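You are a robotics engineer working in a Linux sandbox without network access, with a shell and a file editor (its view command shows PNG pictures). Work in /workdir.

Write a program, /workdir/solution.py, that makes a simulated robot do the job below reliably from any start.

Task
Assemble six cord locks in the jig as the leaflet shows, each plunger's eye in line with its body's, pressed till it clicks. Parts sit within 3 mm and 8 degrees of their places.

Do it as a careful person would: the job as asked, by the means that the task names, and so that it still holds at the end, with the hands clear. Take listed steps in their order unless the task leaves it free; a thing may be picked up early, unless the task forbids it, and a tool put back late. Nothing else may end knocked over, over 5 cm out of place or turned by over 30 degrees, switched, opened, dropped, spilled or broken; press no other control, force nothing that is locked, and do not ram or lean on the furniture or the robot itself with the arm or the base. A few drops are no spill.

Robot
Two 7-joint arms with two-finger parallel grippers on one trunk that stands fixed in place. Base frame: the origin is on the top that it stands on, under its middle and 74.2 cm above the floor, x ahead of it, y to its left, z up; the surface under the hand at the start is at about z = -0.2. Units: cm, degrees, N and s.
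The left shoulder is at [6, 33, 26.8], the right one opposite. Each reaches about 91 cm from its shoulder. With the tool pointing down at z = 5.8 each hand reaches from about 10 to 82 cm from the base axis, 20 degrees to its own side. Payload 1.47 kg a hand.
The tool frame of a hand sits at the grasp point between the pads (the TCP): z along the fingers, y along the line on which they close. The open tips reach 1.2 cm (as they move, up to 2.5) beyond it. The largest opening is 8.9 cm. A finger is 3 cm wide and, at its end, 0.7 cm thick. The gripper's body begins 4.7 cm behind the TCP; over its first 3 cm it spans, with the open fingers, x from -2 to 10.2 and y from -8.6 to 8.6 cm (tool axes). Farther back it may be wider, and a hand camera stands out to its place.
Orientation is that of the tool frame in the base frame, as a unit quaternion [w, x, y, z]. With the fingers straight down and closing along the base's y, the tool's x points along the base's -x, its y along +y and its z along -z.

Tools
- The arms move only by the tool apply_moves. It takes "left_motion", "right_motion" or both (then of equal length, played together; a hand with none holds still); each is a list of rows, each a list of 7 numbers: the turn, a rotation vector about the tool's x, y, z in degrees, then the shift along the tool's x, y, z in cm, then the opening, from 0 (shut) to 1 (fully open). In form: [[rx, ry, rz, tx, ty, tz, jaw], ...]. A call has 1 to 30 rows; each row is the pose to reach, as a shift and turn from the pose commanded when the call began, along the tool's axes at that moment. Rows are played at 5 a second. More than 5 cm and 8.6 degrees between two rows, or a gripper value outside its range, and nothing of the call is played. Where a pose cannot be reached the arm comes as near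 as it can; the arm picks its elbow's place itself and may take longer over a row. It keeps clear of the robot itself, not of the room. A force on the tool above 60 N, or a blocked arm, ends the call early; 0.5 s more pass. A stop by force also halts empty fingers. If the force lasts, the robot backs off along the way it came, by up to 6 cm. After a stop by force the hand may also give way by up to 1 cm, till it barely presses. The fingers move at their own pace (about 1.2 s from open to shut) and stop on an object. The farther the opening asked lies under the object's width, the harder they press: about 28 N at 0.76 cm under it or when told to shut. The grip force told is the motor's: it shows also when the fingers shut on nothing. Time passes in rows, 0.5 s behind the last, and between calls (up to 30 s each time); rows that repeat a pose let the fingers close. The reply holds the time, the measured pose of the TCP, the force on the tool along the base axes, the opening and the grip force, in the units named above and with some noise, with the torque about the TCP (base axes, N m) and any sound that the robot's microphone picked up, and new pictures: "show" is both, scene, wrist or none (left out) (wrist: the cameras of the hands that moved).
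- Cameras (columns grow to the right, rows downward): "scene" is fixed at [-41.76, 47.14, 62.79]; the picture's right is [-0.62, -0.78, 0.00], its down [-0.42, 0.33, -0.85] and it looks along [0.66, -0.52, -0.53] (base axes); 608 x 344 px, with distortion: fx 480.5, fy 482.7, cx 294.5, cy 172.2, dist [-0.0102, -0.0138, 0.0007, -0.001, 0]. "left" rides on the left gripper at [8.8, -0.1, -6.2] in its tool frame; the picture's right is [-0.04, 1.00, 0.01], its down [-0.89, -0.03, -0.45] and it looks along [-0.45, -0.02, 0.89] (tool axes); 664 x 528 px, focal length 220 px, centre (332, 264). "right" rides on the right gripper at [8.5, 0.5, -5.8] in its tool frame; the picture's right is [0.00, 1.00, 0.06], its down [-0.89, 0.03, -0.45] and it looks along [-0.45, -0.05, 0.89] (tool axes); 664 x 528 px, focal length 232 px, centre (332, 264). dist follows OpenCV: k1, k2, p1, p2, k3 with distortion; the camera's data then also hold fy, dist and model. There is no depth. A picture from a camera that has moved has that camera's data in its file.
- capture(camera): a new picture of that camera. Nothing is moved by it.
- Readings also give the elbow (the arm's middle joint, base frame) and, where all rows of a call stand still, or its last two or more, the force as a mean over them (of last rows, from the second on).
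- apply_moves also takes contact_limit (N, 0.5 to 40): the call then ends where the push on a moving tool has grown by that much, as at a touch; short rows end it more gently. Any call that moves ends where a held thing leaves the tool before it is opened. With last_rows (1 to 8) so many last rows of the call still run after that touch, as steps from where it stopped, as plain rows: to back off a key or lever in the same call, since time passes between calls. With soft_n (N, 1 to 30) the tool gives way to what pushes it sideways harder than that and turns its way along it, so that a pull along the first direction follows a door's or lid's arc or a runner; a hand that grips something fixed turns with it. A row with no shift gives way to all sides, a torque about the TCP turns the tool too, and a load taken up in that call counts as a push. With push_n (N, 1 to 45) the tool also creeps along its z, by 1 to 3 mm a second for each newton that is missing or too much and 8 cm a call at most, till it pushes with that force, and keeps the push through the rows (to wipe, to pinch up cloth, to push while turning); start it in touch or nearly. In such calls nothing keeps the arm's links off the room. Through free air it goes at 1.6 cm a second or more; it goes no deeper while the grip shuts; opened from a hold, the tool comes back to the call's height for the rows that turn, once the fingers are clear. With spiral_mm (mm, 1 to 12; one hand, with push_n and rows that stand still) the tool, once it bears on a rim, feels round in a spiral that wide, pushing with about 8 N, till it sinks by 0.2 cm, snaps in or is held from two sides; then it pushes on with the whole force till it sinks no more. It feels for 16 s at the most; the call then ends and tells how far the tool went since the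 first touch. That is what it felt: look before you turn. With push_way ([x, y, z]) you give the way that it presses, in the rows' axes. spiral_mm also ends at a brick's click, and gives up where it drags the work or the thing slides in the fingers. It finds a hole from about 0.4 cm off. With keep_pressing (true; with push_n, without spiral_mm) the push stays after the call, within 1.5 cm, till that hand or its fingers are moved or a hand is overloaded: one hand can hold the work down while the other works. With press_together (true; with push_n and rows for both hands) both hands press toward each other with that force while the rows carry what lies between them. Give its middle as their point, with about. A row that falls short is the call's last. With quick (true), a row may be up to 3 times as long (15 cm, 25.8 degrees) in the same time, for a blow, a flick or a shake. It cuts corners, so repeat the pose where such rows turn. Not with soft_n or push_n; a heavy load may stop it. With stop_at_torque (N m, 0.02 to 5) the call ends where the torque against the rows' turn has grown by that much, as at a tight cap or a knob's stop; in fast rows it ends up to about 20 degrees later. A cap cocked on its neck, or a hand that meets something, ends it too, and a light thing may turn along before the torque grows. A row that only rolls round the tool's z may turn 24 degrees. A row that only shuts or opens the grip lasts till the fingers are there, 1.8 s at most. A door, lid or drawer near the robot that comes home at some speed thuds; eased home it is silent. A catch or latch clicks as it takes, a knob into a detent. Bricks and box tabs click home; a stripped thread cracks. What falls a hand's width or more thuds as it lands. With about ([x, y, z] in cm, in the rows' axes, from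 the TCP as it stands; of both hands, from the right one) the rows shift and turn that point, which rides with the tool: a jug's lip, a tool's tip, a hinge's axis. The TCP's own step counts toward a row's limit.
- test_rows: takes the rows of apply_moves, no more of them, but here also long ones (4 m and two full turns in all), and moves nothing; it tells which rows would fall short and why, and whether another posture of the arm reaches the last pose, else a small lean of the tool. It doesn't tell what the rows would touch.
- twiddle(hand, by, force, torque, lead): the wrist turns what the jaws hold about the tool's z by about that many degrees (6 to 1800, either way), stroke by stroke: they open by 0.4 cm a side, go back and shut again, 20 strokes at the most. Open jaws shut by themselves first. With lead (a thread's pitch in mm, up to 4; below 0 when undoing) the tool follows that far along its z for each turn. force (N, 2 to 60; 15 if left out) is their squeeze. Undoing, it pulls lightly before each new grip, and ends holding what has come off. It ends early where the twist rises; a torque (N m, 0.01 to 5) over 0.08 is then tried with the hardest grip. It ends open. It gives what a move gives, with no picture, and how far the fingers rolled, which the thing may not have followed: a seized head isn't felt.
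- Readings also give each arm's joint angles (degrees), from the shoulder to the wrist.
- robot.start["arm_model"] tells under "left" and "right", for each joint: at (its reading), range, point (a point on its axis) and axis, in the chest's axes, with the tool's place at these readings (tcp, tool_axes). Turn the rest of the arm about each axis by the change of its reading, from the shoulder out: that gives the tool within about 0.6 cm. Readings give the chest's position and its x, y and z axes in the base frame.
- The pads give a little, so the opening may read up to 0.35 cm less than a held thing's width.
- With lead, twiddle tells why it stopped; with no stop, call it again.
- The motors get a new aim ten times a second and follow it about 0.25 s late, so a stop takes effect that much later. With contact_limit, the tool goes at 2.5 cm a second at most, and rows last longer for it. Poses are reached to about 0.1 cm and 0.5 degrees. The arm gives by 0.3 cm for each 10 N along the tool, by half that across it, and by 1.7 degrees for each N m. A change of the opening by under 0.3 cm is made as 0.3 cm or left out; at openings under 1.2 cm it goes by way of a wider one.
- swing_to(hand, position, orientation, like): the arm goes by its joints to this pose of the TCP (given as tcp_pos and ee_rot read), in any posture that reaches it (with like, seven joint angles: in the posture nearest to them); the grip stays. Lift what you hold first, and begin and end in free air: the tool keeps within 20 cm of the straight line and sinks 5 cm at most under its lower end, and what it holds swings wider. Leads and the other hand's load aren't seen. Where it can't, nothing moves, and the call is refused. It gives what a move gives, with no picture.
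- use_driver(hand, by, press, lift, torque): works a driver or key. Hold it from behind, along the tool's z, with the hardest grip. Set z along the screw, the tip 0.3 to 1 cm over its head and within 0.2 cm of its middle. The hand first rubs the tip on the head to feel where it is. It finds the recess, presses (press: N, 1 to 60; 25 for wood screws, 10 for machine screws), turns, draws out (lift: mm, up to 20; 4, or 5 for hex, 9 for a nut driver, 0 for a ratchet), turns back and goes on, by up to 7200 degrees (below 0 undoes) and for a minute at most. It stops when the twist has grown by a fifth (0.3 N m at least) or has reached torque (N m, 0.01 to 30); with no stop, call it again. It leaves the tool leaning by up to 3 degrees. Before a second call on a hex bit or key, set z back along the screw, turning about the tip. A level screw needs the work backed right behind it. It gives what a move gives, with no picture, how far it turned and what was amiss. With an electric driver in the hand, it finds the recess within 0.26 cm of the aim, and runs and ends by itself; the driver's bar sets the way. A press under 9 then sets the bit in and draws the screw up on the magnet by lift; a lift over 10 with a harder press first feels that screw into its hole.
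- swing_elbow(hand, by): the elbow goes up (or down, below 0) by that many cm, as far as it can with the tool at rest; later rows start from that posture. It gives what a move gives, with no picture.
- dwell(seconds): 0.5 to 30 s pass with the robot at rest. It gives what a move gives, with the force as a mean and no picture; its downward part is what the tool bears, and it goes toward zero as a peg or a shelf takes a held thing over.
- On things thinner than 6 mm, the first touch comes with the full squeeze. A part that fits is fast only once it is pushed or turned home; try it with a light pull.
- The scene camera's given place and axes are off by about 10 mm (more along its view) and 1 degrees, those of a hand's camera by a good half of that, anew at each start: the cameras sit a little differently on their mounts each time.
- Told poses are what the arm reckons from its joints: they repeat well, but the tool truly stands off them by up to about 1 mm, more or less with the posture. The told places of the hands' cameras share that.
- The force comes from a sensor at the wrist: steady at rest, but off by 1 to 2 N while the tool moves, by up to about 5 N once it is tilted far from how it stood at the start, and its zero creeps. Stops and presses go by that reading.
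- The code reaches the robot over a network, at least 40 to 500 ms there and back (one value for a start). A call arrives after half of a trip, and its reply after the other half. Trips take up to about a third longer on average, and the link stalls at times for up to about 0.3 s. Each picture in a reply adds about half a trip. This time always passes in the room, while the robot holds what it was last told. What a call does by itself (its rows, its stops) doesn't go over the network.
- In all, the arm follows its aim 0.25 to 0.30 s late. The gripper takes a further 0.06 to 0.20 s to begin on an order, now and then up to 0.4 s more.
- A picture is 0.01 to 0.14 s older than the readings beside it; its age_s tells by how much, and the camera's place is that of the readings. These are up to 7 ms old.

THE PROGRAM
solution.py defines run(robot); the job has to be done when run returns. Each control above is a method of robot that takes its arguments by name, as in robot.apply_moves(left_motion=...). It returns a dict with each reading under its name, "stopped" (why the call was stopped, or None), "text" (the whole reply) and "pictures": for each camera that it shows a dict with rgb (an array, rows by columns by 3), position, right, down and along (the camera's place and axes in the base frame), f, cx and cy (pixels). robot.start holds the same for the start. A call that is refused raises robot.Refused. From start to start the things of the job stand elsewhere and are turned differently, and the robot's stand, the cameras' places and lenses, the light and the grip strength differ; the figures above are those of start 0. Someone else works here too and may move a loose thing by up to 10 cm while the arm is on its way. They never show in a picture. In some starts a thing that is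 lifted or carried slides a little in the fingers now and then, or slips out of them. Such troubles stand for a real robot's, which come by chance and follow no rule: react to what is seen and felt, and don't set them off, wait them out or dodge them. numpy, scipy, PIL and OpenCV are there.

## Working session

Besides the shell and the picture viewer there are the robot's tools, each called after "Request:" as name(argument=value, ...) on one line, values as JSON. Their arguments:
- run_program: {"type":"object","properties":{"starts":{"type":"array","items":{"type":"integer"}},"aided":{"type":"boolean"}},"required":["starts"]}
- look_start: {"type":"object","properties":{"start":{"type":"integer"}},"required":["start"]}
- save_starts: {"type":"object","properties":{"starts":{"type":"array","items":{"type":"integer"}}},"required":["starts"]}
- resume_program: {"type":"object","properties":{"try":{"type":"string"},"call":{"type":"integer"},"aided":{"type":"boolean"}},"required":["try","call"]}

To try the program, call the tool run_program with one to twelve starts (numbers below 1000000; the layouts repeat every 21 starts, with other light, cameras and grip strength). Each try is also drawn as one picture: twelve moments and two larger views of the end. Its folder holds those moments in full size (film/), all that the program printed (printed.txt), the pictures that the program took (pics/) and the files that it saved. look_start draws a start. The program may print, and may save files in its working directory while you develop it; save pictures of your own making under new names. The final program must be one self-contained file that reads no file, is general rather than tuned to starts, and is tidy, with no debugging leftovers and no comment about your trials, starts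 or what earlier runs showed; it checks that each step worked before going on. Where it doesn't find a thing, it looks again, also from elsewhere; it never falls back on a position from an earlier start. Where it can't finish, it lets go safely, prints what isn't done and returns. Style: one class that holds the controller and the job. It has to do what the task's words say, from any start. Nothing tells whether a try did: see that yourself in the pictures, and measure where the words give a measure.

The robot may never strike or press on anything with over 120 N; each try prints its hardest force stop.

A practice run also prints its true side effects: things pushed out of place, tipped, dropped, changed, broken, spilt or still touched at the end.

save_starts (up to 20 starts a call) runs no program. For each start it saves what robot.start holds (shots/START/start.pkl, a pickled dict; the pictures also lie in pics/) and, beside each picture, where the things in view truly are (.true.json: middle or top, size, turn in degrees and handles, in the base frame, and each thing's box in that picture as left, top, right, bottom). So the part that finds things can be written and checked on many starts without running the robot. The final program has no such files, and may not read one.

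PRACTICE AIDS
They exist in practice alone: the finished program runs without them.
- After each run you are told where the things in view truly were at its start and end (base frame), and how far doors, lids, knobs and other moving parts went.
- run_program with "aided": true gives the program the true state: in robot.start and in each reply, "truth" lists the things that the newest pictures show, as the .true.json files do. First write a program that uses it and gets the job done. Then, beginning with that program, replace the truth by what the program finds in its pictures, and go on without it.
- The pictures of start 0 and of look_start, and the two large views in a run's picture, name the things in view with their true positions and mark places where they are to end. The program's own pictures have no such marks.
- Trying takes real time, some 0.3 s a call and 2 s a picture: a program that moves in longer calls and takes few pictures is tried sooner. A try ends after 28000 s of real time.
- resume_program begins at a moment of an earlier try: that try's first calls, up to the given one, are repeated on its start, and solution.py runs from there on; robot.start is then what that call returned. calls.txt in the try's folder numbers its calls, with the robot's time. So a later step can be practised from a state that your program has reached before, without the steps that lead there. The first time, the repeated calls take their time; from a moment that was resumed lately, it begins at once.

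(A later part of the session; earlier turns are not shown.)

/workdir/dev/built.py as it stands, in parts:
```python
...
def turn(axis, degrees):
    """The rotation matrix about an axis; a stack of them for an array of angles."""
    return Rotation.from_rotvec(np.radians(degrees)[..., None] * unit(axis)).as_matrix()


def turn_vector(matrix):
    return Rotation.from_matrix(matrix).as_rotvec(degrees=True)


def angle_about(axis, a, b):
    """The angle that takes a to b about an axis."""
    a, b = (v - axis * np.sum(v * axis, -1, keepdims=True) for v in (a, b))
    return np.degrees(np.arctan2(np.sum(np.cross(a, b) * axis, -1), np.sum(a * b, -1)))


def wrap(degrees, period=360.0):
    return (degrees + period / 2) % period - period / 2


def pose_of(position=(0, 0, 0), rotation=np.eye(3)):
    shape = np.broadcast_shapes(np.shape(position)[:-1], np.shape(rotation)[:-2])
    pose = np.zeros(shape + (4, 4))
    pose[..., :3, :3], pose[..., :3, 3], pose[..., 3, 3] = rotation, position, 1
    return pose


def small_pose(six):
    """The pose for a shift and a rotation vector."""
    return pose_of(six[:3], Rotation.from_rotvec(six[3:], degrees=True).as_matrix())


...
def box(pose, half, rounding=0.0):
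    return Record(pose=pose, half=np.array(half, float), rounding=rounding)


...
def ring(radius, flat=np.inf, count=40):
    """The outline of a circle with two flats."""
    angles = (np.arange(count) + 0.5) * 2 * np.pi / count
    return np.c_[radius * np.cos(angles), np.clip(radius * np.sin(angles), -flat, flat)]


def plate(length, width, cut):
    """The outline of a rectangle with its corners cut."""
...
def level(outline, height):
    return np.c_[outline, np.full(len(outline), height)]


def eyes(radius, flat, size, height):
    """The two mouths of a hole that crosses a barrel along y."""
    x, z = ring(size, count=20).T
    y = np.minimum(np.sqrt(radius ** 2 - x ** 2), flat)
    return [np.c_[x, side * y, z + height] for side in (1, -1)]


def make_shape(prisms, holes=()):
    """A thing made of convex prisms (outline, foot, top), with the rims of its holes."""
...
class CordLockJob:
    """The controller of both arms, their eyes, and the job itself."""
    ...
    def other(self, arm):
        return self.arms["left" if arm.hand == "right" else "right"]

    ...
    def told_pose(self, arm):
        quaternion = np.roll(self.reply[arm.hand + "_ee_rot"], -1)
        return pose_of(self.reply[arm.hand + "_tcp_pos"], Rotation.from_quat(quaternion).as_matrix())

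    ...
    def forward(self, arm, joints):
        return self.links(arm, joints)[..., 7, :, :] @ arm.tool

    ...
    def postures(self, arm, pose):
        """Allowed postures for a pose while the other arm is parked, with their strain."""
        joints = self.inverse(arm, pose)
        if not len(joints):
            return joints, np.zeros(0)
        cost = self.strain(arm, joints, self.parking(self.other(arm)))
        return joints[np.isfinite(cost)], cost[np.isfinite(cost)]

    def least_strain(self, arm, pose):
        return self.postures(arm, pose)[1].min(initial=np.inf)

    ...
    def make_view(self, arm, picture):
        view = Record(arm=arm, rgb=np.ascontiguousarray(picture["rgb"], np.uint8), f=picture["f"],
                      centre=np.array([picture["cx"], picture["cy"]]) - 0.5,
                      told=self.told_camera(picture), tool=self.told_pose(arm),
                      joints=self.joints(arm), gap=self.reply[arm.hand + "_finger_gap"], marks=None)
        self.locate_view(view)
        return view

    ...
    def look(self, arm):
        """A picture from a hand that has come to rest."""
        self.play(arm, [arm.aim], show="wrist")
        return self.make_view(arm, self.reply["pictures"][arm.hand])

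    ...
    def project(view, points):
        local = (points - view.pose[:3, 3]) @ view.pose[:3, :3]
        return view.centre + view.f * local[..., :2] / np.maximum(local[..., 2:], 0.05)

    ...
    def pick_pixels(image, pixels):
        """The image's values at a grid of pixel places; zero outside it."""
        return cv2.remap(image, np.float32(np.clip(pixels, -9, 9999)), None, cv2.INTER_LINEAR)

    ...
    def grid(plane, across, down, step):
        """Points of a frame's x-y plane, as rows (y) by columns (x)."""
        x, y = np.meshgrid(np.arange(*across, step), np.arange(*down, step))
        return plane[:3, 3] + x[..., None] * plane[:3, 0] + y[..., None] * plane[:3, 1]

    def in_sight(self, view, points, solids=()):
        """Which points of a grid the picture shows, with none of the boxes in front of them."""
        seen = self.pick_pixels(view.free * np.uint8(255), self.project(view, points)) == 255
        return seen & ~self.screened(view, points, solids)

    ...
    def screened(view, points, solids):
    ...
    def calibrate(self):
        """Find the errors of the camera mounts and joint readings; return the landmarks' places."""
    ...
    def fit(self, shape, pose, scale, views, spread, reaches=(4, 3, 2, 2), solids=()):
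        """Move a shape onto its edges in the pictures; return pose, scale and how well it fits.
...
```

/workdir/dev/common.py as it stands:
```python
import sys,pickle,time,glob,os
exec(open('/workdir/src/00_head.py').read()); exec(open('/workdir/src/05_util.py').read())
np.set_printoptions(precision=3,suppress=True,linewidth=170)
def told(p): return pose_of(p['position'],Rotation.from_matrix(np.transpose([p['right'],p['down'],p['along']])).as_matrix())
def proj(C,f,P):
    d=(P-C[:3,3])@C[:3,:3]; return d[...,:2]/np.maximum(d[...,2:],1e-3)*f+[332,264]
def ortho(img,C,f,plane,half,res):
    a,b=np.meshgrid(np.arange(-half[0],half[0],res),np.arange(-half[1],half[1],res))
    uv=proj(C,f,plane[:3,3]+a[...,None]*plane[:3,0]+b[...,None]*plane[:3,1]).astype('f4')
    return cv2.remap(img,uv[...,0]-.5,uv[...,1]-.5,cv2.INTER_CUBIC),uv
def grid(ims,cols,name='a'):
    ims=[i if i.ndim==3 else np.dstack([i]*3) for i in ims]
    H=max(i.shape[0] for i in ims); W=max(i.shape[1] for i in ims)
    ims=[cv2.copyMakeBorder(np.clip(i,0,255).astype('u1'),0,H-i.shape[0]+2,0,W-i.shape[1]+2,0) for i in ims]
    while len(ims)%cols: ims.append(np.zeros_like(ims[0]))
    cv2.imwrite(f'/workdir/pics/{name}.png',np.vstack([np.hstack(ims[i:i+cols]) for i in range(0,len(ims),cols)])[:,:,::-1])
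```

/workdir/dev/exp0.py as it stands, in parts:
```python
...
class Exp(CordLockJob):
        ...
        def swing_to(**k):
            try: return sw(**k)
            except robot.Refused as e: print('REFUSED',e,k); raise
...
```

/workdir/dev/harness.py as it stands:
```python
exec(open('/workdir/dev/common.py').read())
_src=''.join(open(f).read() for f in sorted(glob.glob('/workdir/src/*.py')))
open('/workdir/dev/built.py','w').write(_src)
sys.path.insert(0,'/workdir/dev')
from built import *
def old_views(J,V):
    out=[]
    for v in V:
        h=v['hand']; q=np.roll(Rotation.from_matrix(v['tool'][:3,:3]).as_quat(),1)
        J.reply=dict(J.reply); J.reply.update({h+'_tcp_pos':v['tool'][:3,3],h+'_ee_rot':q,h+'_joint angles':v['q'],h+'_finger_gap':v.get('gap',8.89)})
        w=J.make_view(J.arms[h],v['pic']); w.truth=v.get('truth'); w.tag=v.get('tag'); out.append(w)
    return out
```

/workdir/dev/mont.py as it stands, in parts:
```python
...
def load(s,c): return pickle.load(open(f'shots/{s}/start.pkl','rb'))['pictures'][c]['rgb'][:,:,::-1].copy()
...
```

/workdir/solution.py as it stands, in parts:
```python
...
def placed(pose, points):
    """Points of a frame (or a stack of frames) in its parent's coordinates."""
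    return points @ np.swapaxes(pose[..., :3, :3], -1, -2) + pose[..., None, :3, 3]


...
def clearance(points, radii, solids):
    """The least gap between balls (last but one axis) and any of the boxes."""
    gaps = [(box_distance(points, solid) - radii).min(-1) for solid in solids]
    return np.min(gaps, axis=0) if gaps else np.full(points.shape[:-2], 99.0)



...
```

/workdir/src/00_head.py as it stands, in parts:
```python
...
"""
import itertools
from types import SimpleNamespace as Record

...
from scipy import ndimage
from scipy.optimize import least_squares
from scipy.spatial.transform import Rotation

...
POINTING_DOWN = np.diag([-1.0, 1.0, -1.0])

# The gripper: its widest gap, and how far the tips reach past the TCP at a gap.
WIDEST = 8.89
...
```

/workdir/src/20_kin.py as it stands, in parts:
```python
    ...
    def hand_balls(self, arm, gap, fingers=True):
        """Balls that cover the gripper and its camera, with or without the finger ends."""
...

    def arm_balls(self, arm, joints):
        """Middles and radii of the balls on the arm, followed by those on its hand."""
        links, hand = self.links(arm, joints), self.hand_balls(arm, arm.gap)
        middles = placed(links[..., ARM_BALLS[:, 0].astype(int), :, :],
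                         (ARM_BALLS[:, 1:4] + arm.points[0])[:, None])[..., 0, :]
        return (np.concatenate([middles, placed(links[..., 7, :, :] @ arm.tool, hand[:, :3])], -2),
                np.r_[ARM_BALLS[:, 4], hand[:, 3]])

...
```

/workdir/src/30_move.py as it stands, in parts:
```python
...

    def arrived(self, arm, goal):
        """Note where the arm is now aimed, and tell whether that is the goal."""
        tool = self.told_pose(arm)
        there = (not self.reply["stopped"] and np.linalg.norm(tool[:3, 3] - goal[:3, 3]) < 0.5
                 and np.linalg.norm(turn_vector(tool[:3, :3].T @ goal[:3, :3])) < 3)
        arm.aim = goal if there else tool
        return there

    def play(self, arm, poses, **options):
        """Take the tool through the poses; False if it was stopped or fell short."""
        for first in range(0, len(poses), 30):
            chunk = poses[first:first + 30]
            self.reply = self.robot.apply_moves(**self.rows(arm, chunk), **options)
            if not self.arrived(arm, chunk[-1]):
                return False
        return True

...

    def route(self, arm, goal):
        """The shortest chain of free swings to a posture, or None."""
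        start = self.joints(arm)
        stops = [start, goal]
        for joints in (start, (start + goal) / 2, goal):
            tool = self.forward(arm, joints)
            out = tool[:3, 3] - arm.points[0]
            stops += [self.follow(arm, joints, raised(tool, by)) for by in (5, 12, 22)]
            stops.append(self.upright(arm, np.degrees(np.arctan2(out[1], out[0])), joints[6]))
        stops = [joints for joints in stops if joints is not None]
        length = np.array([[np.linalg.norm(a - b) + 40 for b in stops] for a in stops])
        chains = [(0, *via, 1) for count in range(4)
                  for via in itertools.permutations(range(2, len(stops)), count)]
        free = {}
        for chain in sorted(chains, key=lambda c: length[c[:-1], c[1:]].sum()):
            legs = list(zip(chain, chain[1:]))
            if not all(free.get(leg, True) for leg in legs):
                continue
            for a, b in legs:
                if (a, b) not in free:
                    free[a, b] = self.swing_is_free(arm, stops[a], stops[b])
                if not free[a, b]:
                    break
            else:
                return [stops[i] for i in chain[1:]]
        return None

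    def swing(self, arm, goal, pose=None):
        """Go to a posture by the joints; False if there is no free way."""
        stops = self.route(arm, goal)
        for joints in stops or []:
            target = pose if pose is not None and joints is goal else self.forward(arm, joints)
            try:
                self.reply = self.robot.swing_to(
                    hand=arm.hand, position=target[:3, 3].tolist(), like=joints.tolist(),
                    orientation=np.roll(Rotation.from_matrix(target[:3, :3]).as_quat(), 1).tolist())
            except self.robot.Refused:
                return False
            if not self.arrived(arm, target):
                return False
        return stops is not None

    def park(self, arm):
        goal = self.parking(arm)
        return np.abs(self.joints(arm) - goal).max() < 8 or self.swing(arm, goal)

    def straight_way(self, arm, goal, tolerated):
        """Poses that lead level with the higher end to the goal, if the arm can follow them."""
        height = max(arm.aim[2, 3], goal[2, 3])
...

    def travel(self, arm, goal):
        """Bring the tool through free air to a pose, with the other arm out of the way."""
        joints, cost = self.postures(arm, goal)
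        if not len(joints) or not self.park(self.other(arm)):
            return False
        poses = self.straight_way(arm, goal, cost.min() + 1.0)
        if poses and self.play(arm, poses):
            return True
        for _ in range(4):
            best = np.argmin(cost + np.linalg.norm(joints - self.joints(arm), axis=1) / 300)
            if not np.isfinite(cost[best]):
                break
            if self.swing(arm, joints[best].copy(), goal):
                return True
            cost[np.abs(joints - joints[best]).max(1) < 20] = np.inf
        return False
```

```bash
cd /workdir && python3 - <<'E'
import re
s=open('src/00_head.py').read()
s=s.replace("import itertools\n","import heapq\nimport itertools\n").replace("from scipy.optimize import least_squares\n","")
open('src/00_head.py','w').write(s)

s=open('src/30_move.py').read()
a=s.index("    def arrived"); b=s.index("    def play")
s=s[:a]+'''    def arrived(self, arm, goal):
        """Note where the arm is now aimed, and tell whether that is the goal."""
        off = np.linalg.inv(goal) @ self.told_pose(arm)
        off = np.r_[off[:3, 3], turn_vector(off[:3, :3])]
        beyond = off - np.clip(off, -LEAST_STEP, LEAST_STEP)
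        there = not self.reply["stopped"] and np.all(np.abs(beyond) < 7 * LEAST_STEP)
        arm.aim = goal @ small_pose(beyond if there else off)
        return there

'''+s[b:]
s=s.replace("    def route(self, arm, goal):","    def route(self, arm, goal, refused):")
s=s.replace("""        free = {}
""","""        free = {(a, b): False for a, b in itertools.permutations(range(len(stops)), 2)
                if any(np.abs(leg - [stops[a], stops[b]]).max() < 6 for leg in refused)}
""")
a=s.index("    def swing(self"); b=s.index("    def park")
s=s[:a]+'''    def swing(self, arm, goal, pose=None):
        """Go to a posture by the joints; False if there is no free way."""
        refused = []
        for _ in range(12):
            stops = self.route(arm, goal, refused)
            if not stops:
                return False
            target = pose if pose is not None and len(stops) == 1 else self.forward(arm, stops[0])
            try:
                self.reply = self.robot.swing_to(
                    hand=arm.hand, position=target[:3, 3].tolist(), like=stops[0].tolist(),
                    orientation=np.roll(Rotation.from_matrix(target[:3, :3]).as_quat(), 1).tolist())
            except self.robot.Refused:
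                refused.append(np.array([self.joints(arm), stops[0]]))
                continue
            there = self.arrived(arm, target)
            if not there or len(stops) == 1:
                return there
        return False

'''+s[b:]
a=s.index("    def travel")
s=s[:a]+'''    def travel(self, arm, goal):
        """Bring the tool through free air to a pose, with the other arm out of the way."""
        joints, cost = self.postures(arm, goal)
        if not len(joints) or not self.park(self.other(arm)):
            return False
        poses = self.straight_way(arm, goal, cost.min() + 1.0)
        if poses and self.play(arm, poses):
            return True
        for _ in range(3):
            best = np.argmin(cost + np.linalg.norm(joints - self.joints(arm), axis=1) / 300)
            if np.isfinite(cost[best]) and self.swing(arm, joints[best], goal):
                return True
            cost[np.abs(joints - joints[best]).max(1) < 20] = np.inf
        poses = self.straight_way(arm, goal, np.inf)
        return bool(poses) and self.play(arm, poses)

    def easiest(self, options, patience=250):
        """Yield options (cost, arm, poses), best first, with the strain of their poses counted in."""
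        queue = [(option.cost, i, 0) for i, option in enumerate(options)]
        heapq.heapify(queue)
        while queue:
            cost, i, done = heapq.heappop(queue)
            if done == len(options[i].poses):
                options[i].cost = cost
                yield options[i]
            elif patience > 0:
                patience -= 1
                cost += self.least_strain(options[i].arm, options[i].poses[done])
                if np.isfinite(cost):
                    heapq.heappush(queue, (cost, i, done + 1))
'''
open('src/30_move.py','w').write(s)
s=open('src/00_head.py').read()
s=s.replace("# The gripper: its","# How far the tool may stand off its aim, since the arm moves in small steps.\nLEAST_STEP = np.array([0.07] * 3 + [0.4] * 3)\n\n# The gripper: its")
open('src/00_head.py','w').write(s)
E
cat > src/08_things.py <<'E'


# The things at their nominal size. A part's frame has z up its axis from the end that goes in
# first, and y through its eye. The jig's frame lies on its top, x along the nests from 1 to 6.
PITCH, JIG_HEIGHT, NEST_DEPTH = 3.8, 1.5, 0.9
NESTS = np.outer((np.arange(6) - 2.5) * PITCH, X)
JIG = make_shape([(plate(23.9, 4.91, 0.36) - [0, 0.4], -JIG_HEIGHT, 0)],
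                 [level(ring(0.995, 0.9, 24), 0) + nest for nest in NESTS])
SHAPES = {
    "body": make_shape([(ring(0.835, 0.745), 0, 2.57)],
                       [level(ring(0.57, count=28), 2.57), *eyes(0.835, 0.745, 0.29, 1.86)]),
    "spring": make_shape([(ring(0.49, count=28), 0, 1.3)]),
    "plunger": make_shape([(ring(0.515, count=28), 0.03, 1.48), (ring(0.825, 0.725), 1.48, 2.0)],
                          eyes(0.515, 0.515, 0.27, 0.69))}
E
cat > src/50_survey.py <<'E'

    # ---------------------------------------------------------- the workplace

    def furniture(self):
        """Boxes round everything that the robot has to keep clear of, except the parts."""
        solids = [box(pose_of([0, 0, self.table - 50]), [300, 300, 50])]
        if self.jig:
            solids += [box(self.jig.pose @ pose_of(np.multiply(middle, self.scale)),
                           np.multiply(half, self.scale))
                       for middle, half in (([0, -0.4, -1], [12, 2.5, 1]),
                                            ([0, -0.4, -1.5], [13.8, 1.2, 0.6]))]
        if self.leaflet:
            solids += [box(self.leaflet.pose @ pose_of([0, 12, -10]), [100, 17, 10]),
                       box(self.leaflet.pose @ pose_of(rotation=turn(X, -60)) @ pose_of([0, 28, 0]),
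                           [100, 10, 150])]
        return solids + self.racks

    def part_boxes(self):
        return []

    def vantages(self, point, height, arms=None, lean=0, facing=None):
        """Ways to look at a point from above, with the cost of each."""
        options, solids = [], self.furniture()[1:] + self.trunk
        offsets = [0 * X] + [turn(Z, way) @ X * height * share
                             for share in (0.4, 0.9) for way in range(0, 360, 45)]
        for arm, yaw, offset in itertools.product(arms or self.arms.values(), range(0, 360, 30), offsets):
            rotation = turn(Z, yaw) @ turn(Y, lean) @ POINTING_DOWN
            pose = pose_of(point + offset + height * Z - rotation @ arm.mount[:3, 3], rotation)
            view = Record(pose=pose @ arm.mount, centre=0, f=1)
            across, down = self.project(view, point)
            if abs(across) > 1 or not -0.8 < down < 0.15 or self.screened(view, point, solids):
                continue
            way = (np.linalg.norm(pose[:3, 3] - arm.aim[:3, 3]) / 40
                   + np.linalg.norm(turn_vector(rotation.T @ arm.aim[:3, :3])) / 150)
            askew = 0 if facing is None else abs(wrap(yaw - facing)) / 20
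            options.append(Record(arm=arm, poses=[pose],
                                  cost=way + askew + 3 * np.linalg.norm(offset) / height))
        return options

    def look_at(self, point, height, **how):
        """A picture of a point from about that height above it, or None."""
        for option in itertools.islice(self.easiest(self.vantages(point, height, **how)), 4):
            if self.travel(option.arm, option.poses[0]):
                return self.look(option.arm)
        return None

    def keep(self, view):
        if view:
            self.views.append(view)

    def overlay(self, views, images, points, solids=()):
        """The mean of what the pictures show at the points of a grid, and how many show each."""
        total, count = 0, 0
        for view, image in zip(views, images):
            seen = self.in_sight(view, points, solids)
            total = total + (self.pick_pixels(image, self.project(view, points)).T * np.float32(seen).T).T
            count = count + seen
        return (total.T / np.maximum(count, 1).T).T.astype(np.float32), count

    def find_jig(self):
        """Look for a grey bar on the wood, and make sure of it by the edges of its nests."""
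        greys = [np.log((view.rgb[..., 2] + np.float32(10)) / (view.rgb[..., 0] + np.float32(10)))
                 for view in self.views]
        guesses, step, middle = [], 0.3, np.array([32, -5, 0])
        for height in (0, 1, 2, 3):
            points = self.grid(pose_of(middle + height * Z), (-48, 48.1), (-48, 48.1), step)
            grey = self.overlay(self.views, greys, points)[0]
            for yaw in range(-180, 0, 3):
                turned = cv2.warpAffine(grey, cv2.getRotationMatrix2D((160, 160), yaw, 1), None)
                along, across = cv2.blur(turned, (25, 4)), cv2.blur(turned, (6, 15))
                score = np.min([np.roll(along, (5 * side, by), (0, 1)) - np.roll(along, (12 * side, by), (0, 1))
                                for side in (1, -1) for by in (-25, 0, 25)]
                               + [np.roll(across, 33 * side, 1) - np.roll(across, 50 * side, 1)
                                  for side in (1, -1)], axis=0)
                score = cv2.blur(score, (11, 3))
                row, column = np.unravel_index(score.argmax(), score.shape)
                place = middle + turn(Z, yaw) @ [(column - 160) * step, (row - 160) * step, height]
                guesses.append((score.max(), yaw, place))
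        fits = [self.fit(JIG, pose_of(place, turn(Z, yaw + half)) @ pose_of(0.4 * Y), 1.0, self.views,
                         (2, 2, 2, 0, 0, 10, 0.1), (10, 7, 5, 3, 2, 2))
                for _, yaw, place in sorted(guesses, key=lambda guess: -guess[0])[:4] for half in (0, 180)]
        return max(fits, key=lambda fit: fit[2])

    def set_jig(self, pose, scale, quality):
        if quality > 0.45 and 0.8 < scale < 1.25:
            self.jig, self.scale = Record(pose=pose), scale
            self.table = pose[2, 3] - JIG_HEIGHT * scale

    def find_leaflet(self, landmarks):
        """The leaning plane behind the jig on which most landmarks lie.

        Its frame stands on the table, with x to the reader's right and y up the sheet.
        """
        local = (landmarks - self.jig.pose[:3, 3]) @ self.jig.pose[:3, :3]
        marks = landmarks[(local[:, 2] > 1) & (local[:, 2] < 24) & (np.hypot(*local.T[:2]) < 50)]
        best = (0, None, None)
        for yaw in np.arange(-170, -10, 0.5):
            rotation = turn(Z, yaw) @ turn(X, 60)
            depths = np.sort(marks @ rotation[:, 2])
            counts = np.searchsorted(depths, depths + 0.3) - np.arange(len(depths))
            if counts.max(initial=0) > best[0]:
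                best = counts.max(), rotation, depths[counts.argmax()] + 0.15
        count, rotation, depth = best
        if count >= 20:
            on = np.median(marks[np.abs(marks @ rotation[:, 2] - depth) < 0.3] @ rotation, axis=0)
            middle = rotation @ on
            foot = middle - rotation[:, 1] * (middle[2] - self.table) / rotation[2, 1]
            self.leaflet = Record(pose=pose_of(foot, rotation))
        return count
E
cat > dev/t11.py <<'E'
exec(open('/workdir/dev/harness.py').read())
for s in (9,15):
    st,V=pickle.load(open(f'runs/006_start{s}/views.pkl','rb')); J=CordLockJob(Record(start=st))
    J.views=[J.make_view(a,st['pictures'][h]) for h,a in J.arms.items()]+old_views(J,V)
    print([v.tool[:3,3] for v in J.views])
    t=time.time(); L=J.calibrate(); print(len(L),time.time()-t)
    p,k,q=J.find_jig(); print(p[:3,3],angle_about(Z,X,p[:3,0]),k,q,time.time()-t); J.set_jig(p,k,q)
    print(J.find_leaflet(L),J.leaflet.pose[:3],time.time()-t)
    o=J.vantages(p[:3,3]+Z,20); print(len(o),time.time()-t); o=next(J.easiest(o)); print(o.cost,o.poses[0][:3,3],time.time()-t)
E
python3 dev/t11.py
```

```text
[array([50.27, 37.7 , 29.27]), array([ 44.89, -11.32,  23.96]), array([39.99, 12.  , 23.98]), array([27.94, 12.01, 20.95]), array([30.04, -3.9 , 20.98]), array([ 39.97, -21.93,  23.98]), array([ 27.99, -13.99,  20.98]), array([ 31.95, -34.07,  20.96])]
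862 1.5614204406738281
[23.505  8.831  1.581] -79.47015674582201 1.0811483272132165 0.6742794418486356 3.14593243598938
318 [[ 0.208  0.489 -0.847 46.002]
 [-0.978  0.104 -0.18  -3.385]
 [ 0.     0.866  0.5   -0.041]] 3.157539129257202
204 3.2113869190216064
0.6593405278313285 [32.331  9.399 15.647] 3.22385835647583
[array([38.78, -5.38, 33.77]), array([ 37.27, -54.31,  23.34]), array([40.  , 12.04, 23.98]), array([27.95, 12.02, 20.97]), array([30.  , -3.97, 20.99]), array([ 40.02, -22.01,  24.  ]), array([ 27.94, -13.97,  21.01]), array([ 31.94, -34.  ,  20.95])]
471 1.3074514865875244
[ 41.363 -32.214   0.619] -54.56016251167886 0.9289131789859237 0.7830851548958051 2.914583921432495
120 [[  0.636   0.386  -0.668  55.735]
 [ -0.772   0.318  -0.551 -14.294]
 [  0.      0.866   0.5    -0.775]] 2.9243154525756836
212 2.9777462482452393
0.865095339363433 [ 44.97  -39.524  15.53 ] 3.014796018600464
```

```bash
cd /workdir && df -h . | tail -1 && python3 - <<'E'
s=open('src/50_survey.py').read()
s=s.replace("""            if abs(across) > 1 or not -0.8 < down < 0.15 or self.screened(view, point, solids):
                continue
""","""            if (abs(across) > 1 or not -0.8 < down < 0.15 or self.screened(view, point, solids)
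                    or self.hand_gap(arm, pose, arm.gap, solids) < 2.5):
                continue
""")
s+='''
    def take_bearings(self):
        """Look the bench over from high up, till the jig and the leaflet are found."""
        self.views = [self.make_view(arm, self.robot.start["pictures"][hand])
                      for hand, arm in self.arms.items()]
        middle = np.mean([arm.aim[1, 3] for arm in self.arms.values()])
        for aside in (0, 18, -18):
            for arm, side in zip(self.arms.values(), (1, -1)):
                for ahead, out, facing in ((31, 10, 0), (30, -4, 60), (30, 2, 150)):
                    self.keep(self.look_at(np.array([ahead, middle + side * (out + aside), 0]), 28,
                                           arms=[arm], facing=side * facing))
            landmarks = self.calibrate()
            self.set_jig(*self.find_jig())
            if self.jig:
                self.find_leaflet(landmarks)
            if self.leaflet:
                return True
        return False

    def scan_bench(self):
        """Take close pictures of the leaflet, the jig and the bench round it, and calibrate on them."""
        jig, sheet = self.jig.pose, self.leaflet.pose
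        ahead = angle_about(Z, X, sheet[:3, 1])
        spots = placed(jig, np.array([(x, y * (-1) ** i, 0) for i, x in enumerate(range(-27, 40, 13))
                                      for y in (-15, 0, 15)]))
        divide = np.clip(np.median(spots[:, 1]), -20, 20)
        for arm, side in zip(reversed(self.arms.values()), (-1, 1)):
            for x, y, height, lean, facing in ((12, 5, 17, 0, 0), (4, 9, 14, -30, 0), (0, 8, 19, 0, 90),
                                               (8, 6, 20, 25, 170)):
                self.keep(self.look_at(placed(sheet, np.array([[x, y, 1]]))[0], height, arms=[arm],
                                       lean=lean, facing=ahead + side * facing))
            for height, lean, facing in ((17, 25, 90), (14, -20, 60), (17, 25, 0)):
                self.keep(self.look_at(jig[:3, 3] + Z, height, arms=[arm], lean=lean,
                                       facing=ahead + side * facing))
            for spot in spots[side * (spots[:, 1] - divide) > 0][::-side]:
                self.keep(self.look_at(spot + 0.5 * Z, 21, arms=[arm]))
        landmarks = self.calibrate()
        self.set_jig(*self.fit(JIG, jig, self.scale, self.nearest_views(jig[:3, 3] + Z, 12),
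                               (1, 1, 1, 0, 0, 5, 0.1), (8, 5, 3, 2, 2)))
        self.find_leaflet(landmarks)
        return landmarks

    def nearest_views(self, point, count, views=None):
        """The pictures that show a point and its surroundings best."""
        around = point + np.array([[[0, 0, 0], [1, 1, 0], [1, -1, 0], [-1, 1, 0], [-1, -1, 0]]])
        solids = self.furniture()[1:] + self.trunk
        showing = [view for view in views or self.views
                   if self.in_sight(view, around).all() and not self.screened(view, point, solids)]
        return sorted(showing, key=lambda view: np.linalg.norm(view.pose[:3, 3] - point))[:count]
'''
open('src/50_survey.py','w').write(s)
s=open('src/20_kin.py').read()
s=s.replace("    def arm_balls(",'''    def hand_gap(self, arm, pose, gap, solids, fingers=True):
        balls = self.hand_balls(arm, gap, fingers)
        return clearance(placed(pose, balls[:, :3]), balls[:, 3], solids)

    def arm_balls(''')
open('src/20_kin.py','w').write(s)
E
cat > dev/e7.py <<'E'
import pickle
def run(robot):
    class E(CordLockJob):
        def look(s,a):
            v=super().look(a); v.truth=s.reply.get('truth'); v.other=s.joints(s.other(a)); return v
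        def look_at(s,p,h,**k):
            t=s.reply['time_s']; v=super().look_at(p,h,**k)
            log.append((k['arms'][0].hand,np.round(p),v and np.round(v.pose[:3,3]),round(s.reply['time_s']-t,1))); return v
    log=[]; J=E(robot); L=None
    try:
        if J.take_bearings(): L=J.scan_bench()
    finally:
        for v in J.views: v.free=v.looks=None
        J.robot=Record(start=robot.start); pickle.dump((J.__dict__,L,log),open('J.pkl','wb'))
        print(len(J.views),sum(l[2] is None for l in log),J.jig and np.round(J.jig.pose[:3,3],2),J.scale,J.table)
E
cat src/*.py dev/e7.py > solution.py
```

```text
/dev/vda        252G  2.1G   80G   3% /
```

Request:
run_program(starts=[4,16], aided=true)

```text
start 4: the program ran to its end; ended at 186 s after 84 calls; force stops 0; side effects: none; picture: runs/020_start4/film.png
truly, at the start (base frame, cm): cord lock body middle [17.4, -50.7, 0.8], turned -41.0 degrees; small spring middle [24.7, -31.1, 0.2], turned -77.0 degrees; cord lock body middle [38.1, -47.6, 0.8], turned -109.0 degrees; small spring middle [47.8, -31.0, 0.2], turned -163.0 degrees; cord lock body middle [16.7, -31.5, 0.8], turned 54.0 degrees; cord lock body middle [25.9, -53.6, 0.8], turned -5.0 degrees; cord lock body middle [45.1, -56.8, 0.8], turned -118.0 degrees; small spring middle [35.7, -34.5, 0.2], turned 150.0 degrees; cord lock body middle [48.0, -48.8, 0.8], turned -125.0 degrees; loose plunger middle [35.4, -1.7, 0.2], turned -32.0 degrees; loose plunger middle [15.9, -26.1, 0.2], turned 29.0 degrees; loose plunger middle [24.4, -16.7, 0.2], turned -106.0 degrees; loose plunger middle [44.0, -11.8, 0.2], turned 79.0 degrees; loose plunger middle [16.3, -10.8, 0.2], turned 37.0 degrees; loose plunger middle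 [22.8, -51.2, 0.2], turned -160.0 degrees; plunger rack middle [38.9, -16.9, 1.6], turned -29.0 degrees
truly, at the end (base frame, cm): cord lock body middle [17.4, -50.7, 0.8], turned -41.0 degrees; small spring middle [24.7, -31.1, 0.2], turned -77.0 degrees; cord lock body middle [38.1, -47.6, 0.8], turned -109.0 degrees; cord lock body middle [16.7, -31.5, 0.8], turned 54.0 degrees; cord lock body middle [25.9, -53.6, 0.8], turned -5.0 degrees; small spring middle [27.0, -49.8, 0.2], turned 120.0 degrees; cord lock body middle [45.1, -56.8, 0.8], turned -118.0 degrees; cord lock body middle [48.0, -48.8, 0.8], turned -125.0 degrees; loose plunger middle [35.4, -1.7, 0.2], turned -32.0 degrees; loose plunger middle [15.9, -26.1, 0.2], turned 29.0 degrees; loose plunger middle [24.4, -16.7, 0.2], turned -106.0 degrees; loose plunger middle [44.0, -11.8, 0.2], turned 79.0 degrees; loose plunger middle [16.3, -10.8, 0.2], turned 37.0 degrees; loose plunger middle [22.8, -51.2, 0.2], turned -160.0 degrees; sample case cover middle [29.5, 14.2, 1.2], turned -84.0 degrees; sample case base middle [18.8, 18.3, 0.2], turned -96.0 degrees
40 0 [ 29.76 -27.07   0.92] 0.9449480862561535 -0.49825858520661603

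start 16: the program ran to its end; ended at 175 s after 80 calls; force stops 0; side effects: none; picture: runs/020_start16/film.png
truly, at the start (base frame, cm): cord lock body middle [31.7, -25.8, 1.0], turned 175.0 degrees; cord lock body middle [1.4, -20.6, 1.0], turned 70.0 degrees; small spring middle [21.5, -36.0, 0.3], turned -35.0 degrees; cord lock body middle [1.0, -7.9, 1.0], turned -145.0 degrees; cord lock body middle [23.8, -24.7, 1.0], turned -59.0 degrees; small spring middle [38.1, -0.6, 0.3], turned -68.0 degrees; cord lock body middle [35.8, -25.4, 1.0], turned -68.0 degrees; loose plunger middle [27.4, 20.4, 0.3], turned 108.0 degrees; loose plunger middle [41.3, 25.8, 0.3], turned -50.0 degrees; loose plunger middle [24.7, 26.6, 0.3], turned 122.0 degrees; loose plunger middle [28.7, 6.4, 0.4], turned 25.0 degrees; loose plunger middle [45.8, 12.3, 0.3], turned 88.0 degrees; loose plunger middle [9.3, 15.3, 0.3], turned 171.0 degrees; leaflet middle [53.0, -11.3, 12.1], turned -101.0 degrees; spring rack middle [31.7, -11.7, 0.4], turned -95.0 degrees; plunger rack middle [33.9, 13.2, 0.4], turned -95.0 degrees
truly, at the end (base frame, cm): cord lock body middle [31.7, -25.8, 1.0], turned 175.0 degrees; cord lock body middle [9.2, 5.3, 1.0], turned -124.0 degrees; cord lock body middle [1.4, -20.6, 1.0], turned 70.0 degrees; cord lock body middle [1.0, -7.9, 1.0], turned -145.0 degrees; small spring middle [15.0, 7.7, 0.3], turned 179.0 degrees; cord lock body middle [35.8, -25.4, 1.0], turned -68.0 degrees; small spring middle [8.9, -5.8, 0.3], turned -5.0 degrees; loose plunger middle [27.4, 20.4, 0.3], turned 108.0 degrees; loose plunger middle [41.3, 25.8, 0.3], turned -50.0 degrees; loose plunger middle [24.7, 26.6, 0.3], turned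 122.0 degrees; loose plunger middle [28.7, 6.4, 0.4], turned 25.0 degrees; loose plunger middle [45.8, 12.3, 0.3], turned 88.0 degrees; loose plunger middle [9.3, 15.3, 0.3], turned 171.0 degrees; sample case base middle [25.0, 44.7, 0.3], turned -89.0 degrees; sample case cover middle [39.1, 44.9, 1.2], turned -86.0 degrees; master sample middle [50.3, 50.9, 5.5], turned -95.0 degrees
40 0 [23.68  6.1   1.13] 0.9852282755185064 -0.3467708826907161
```

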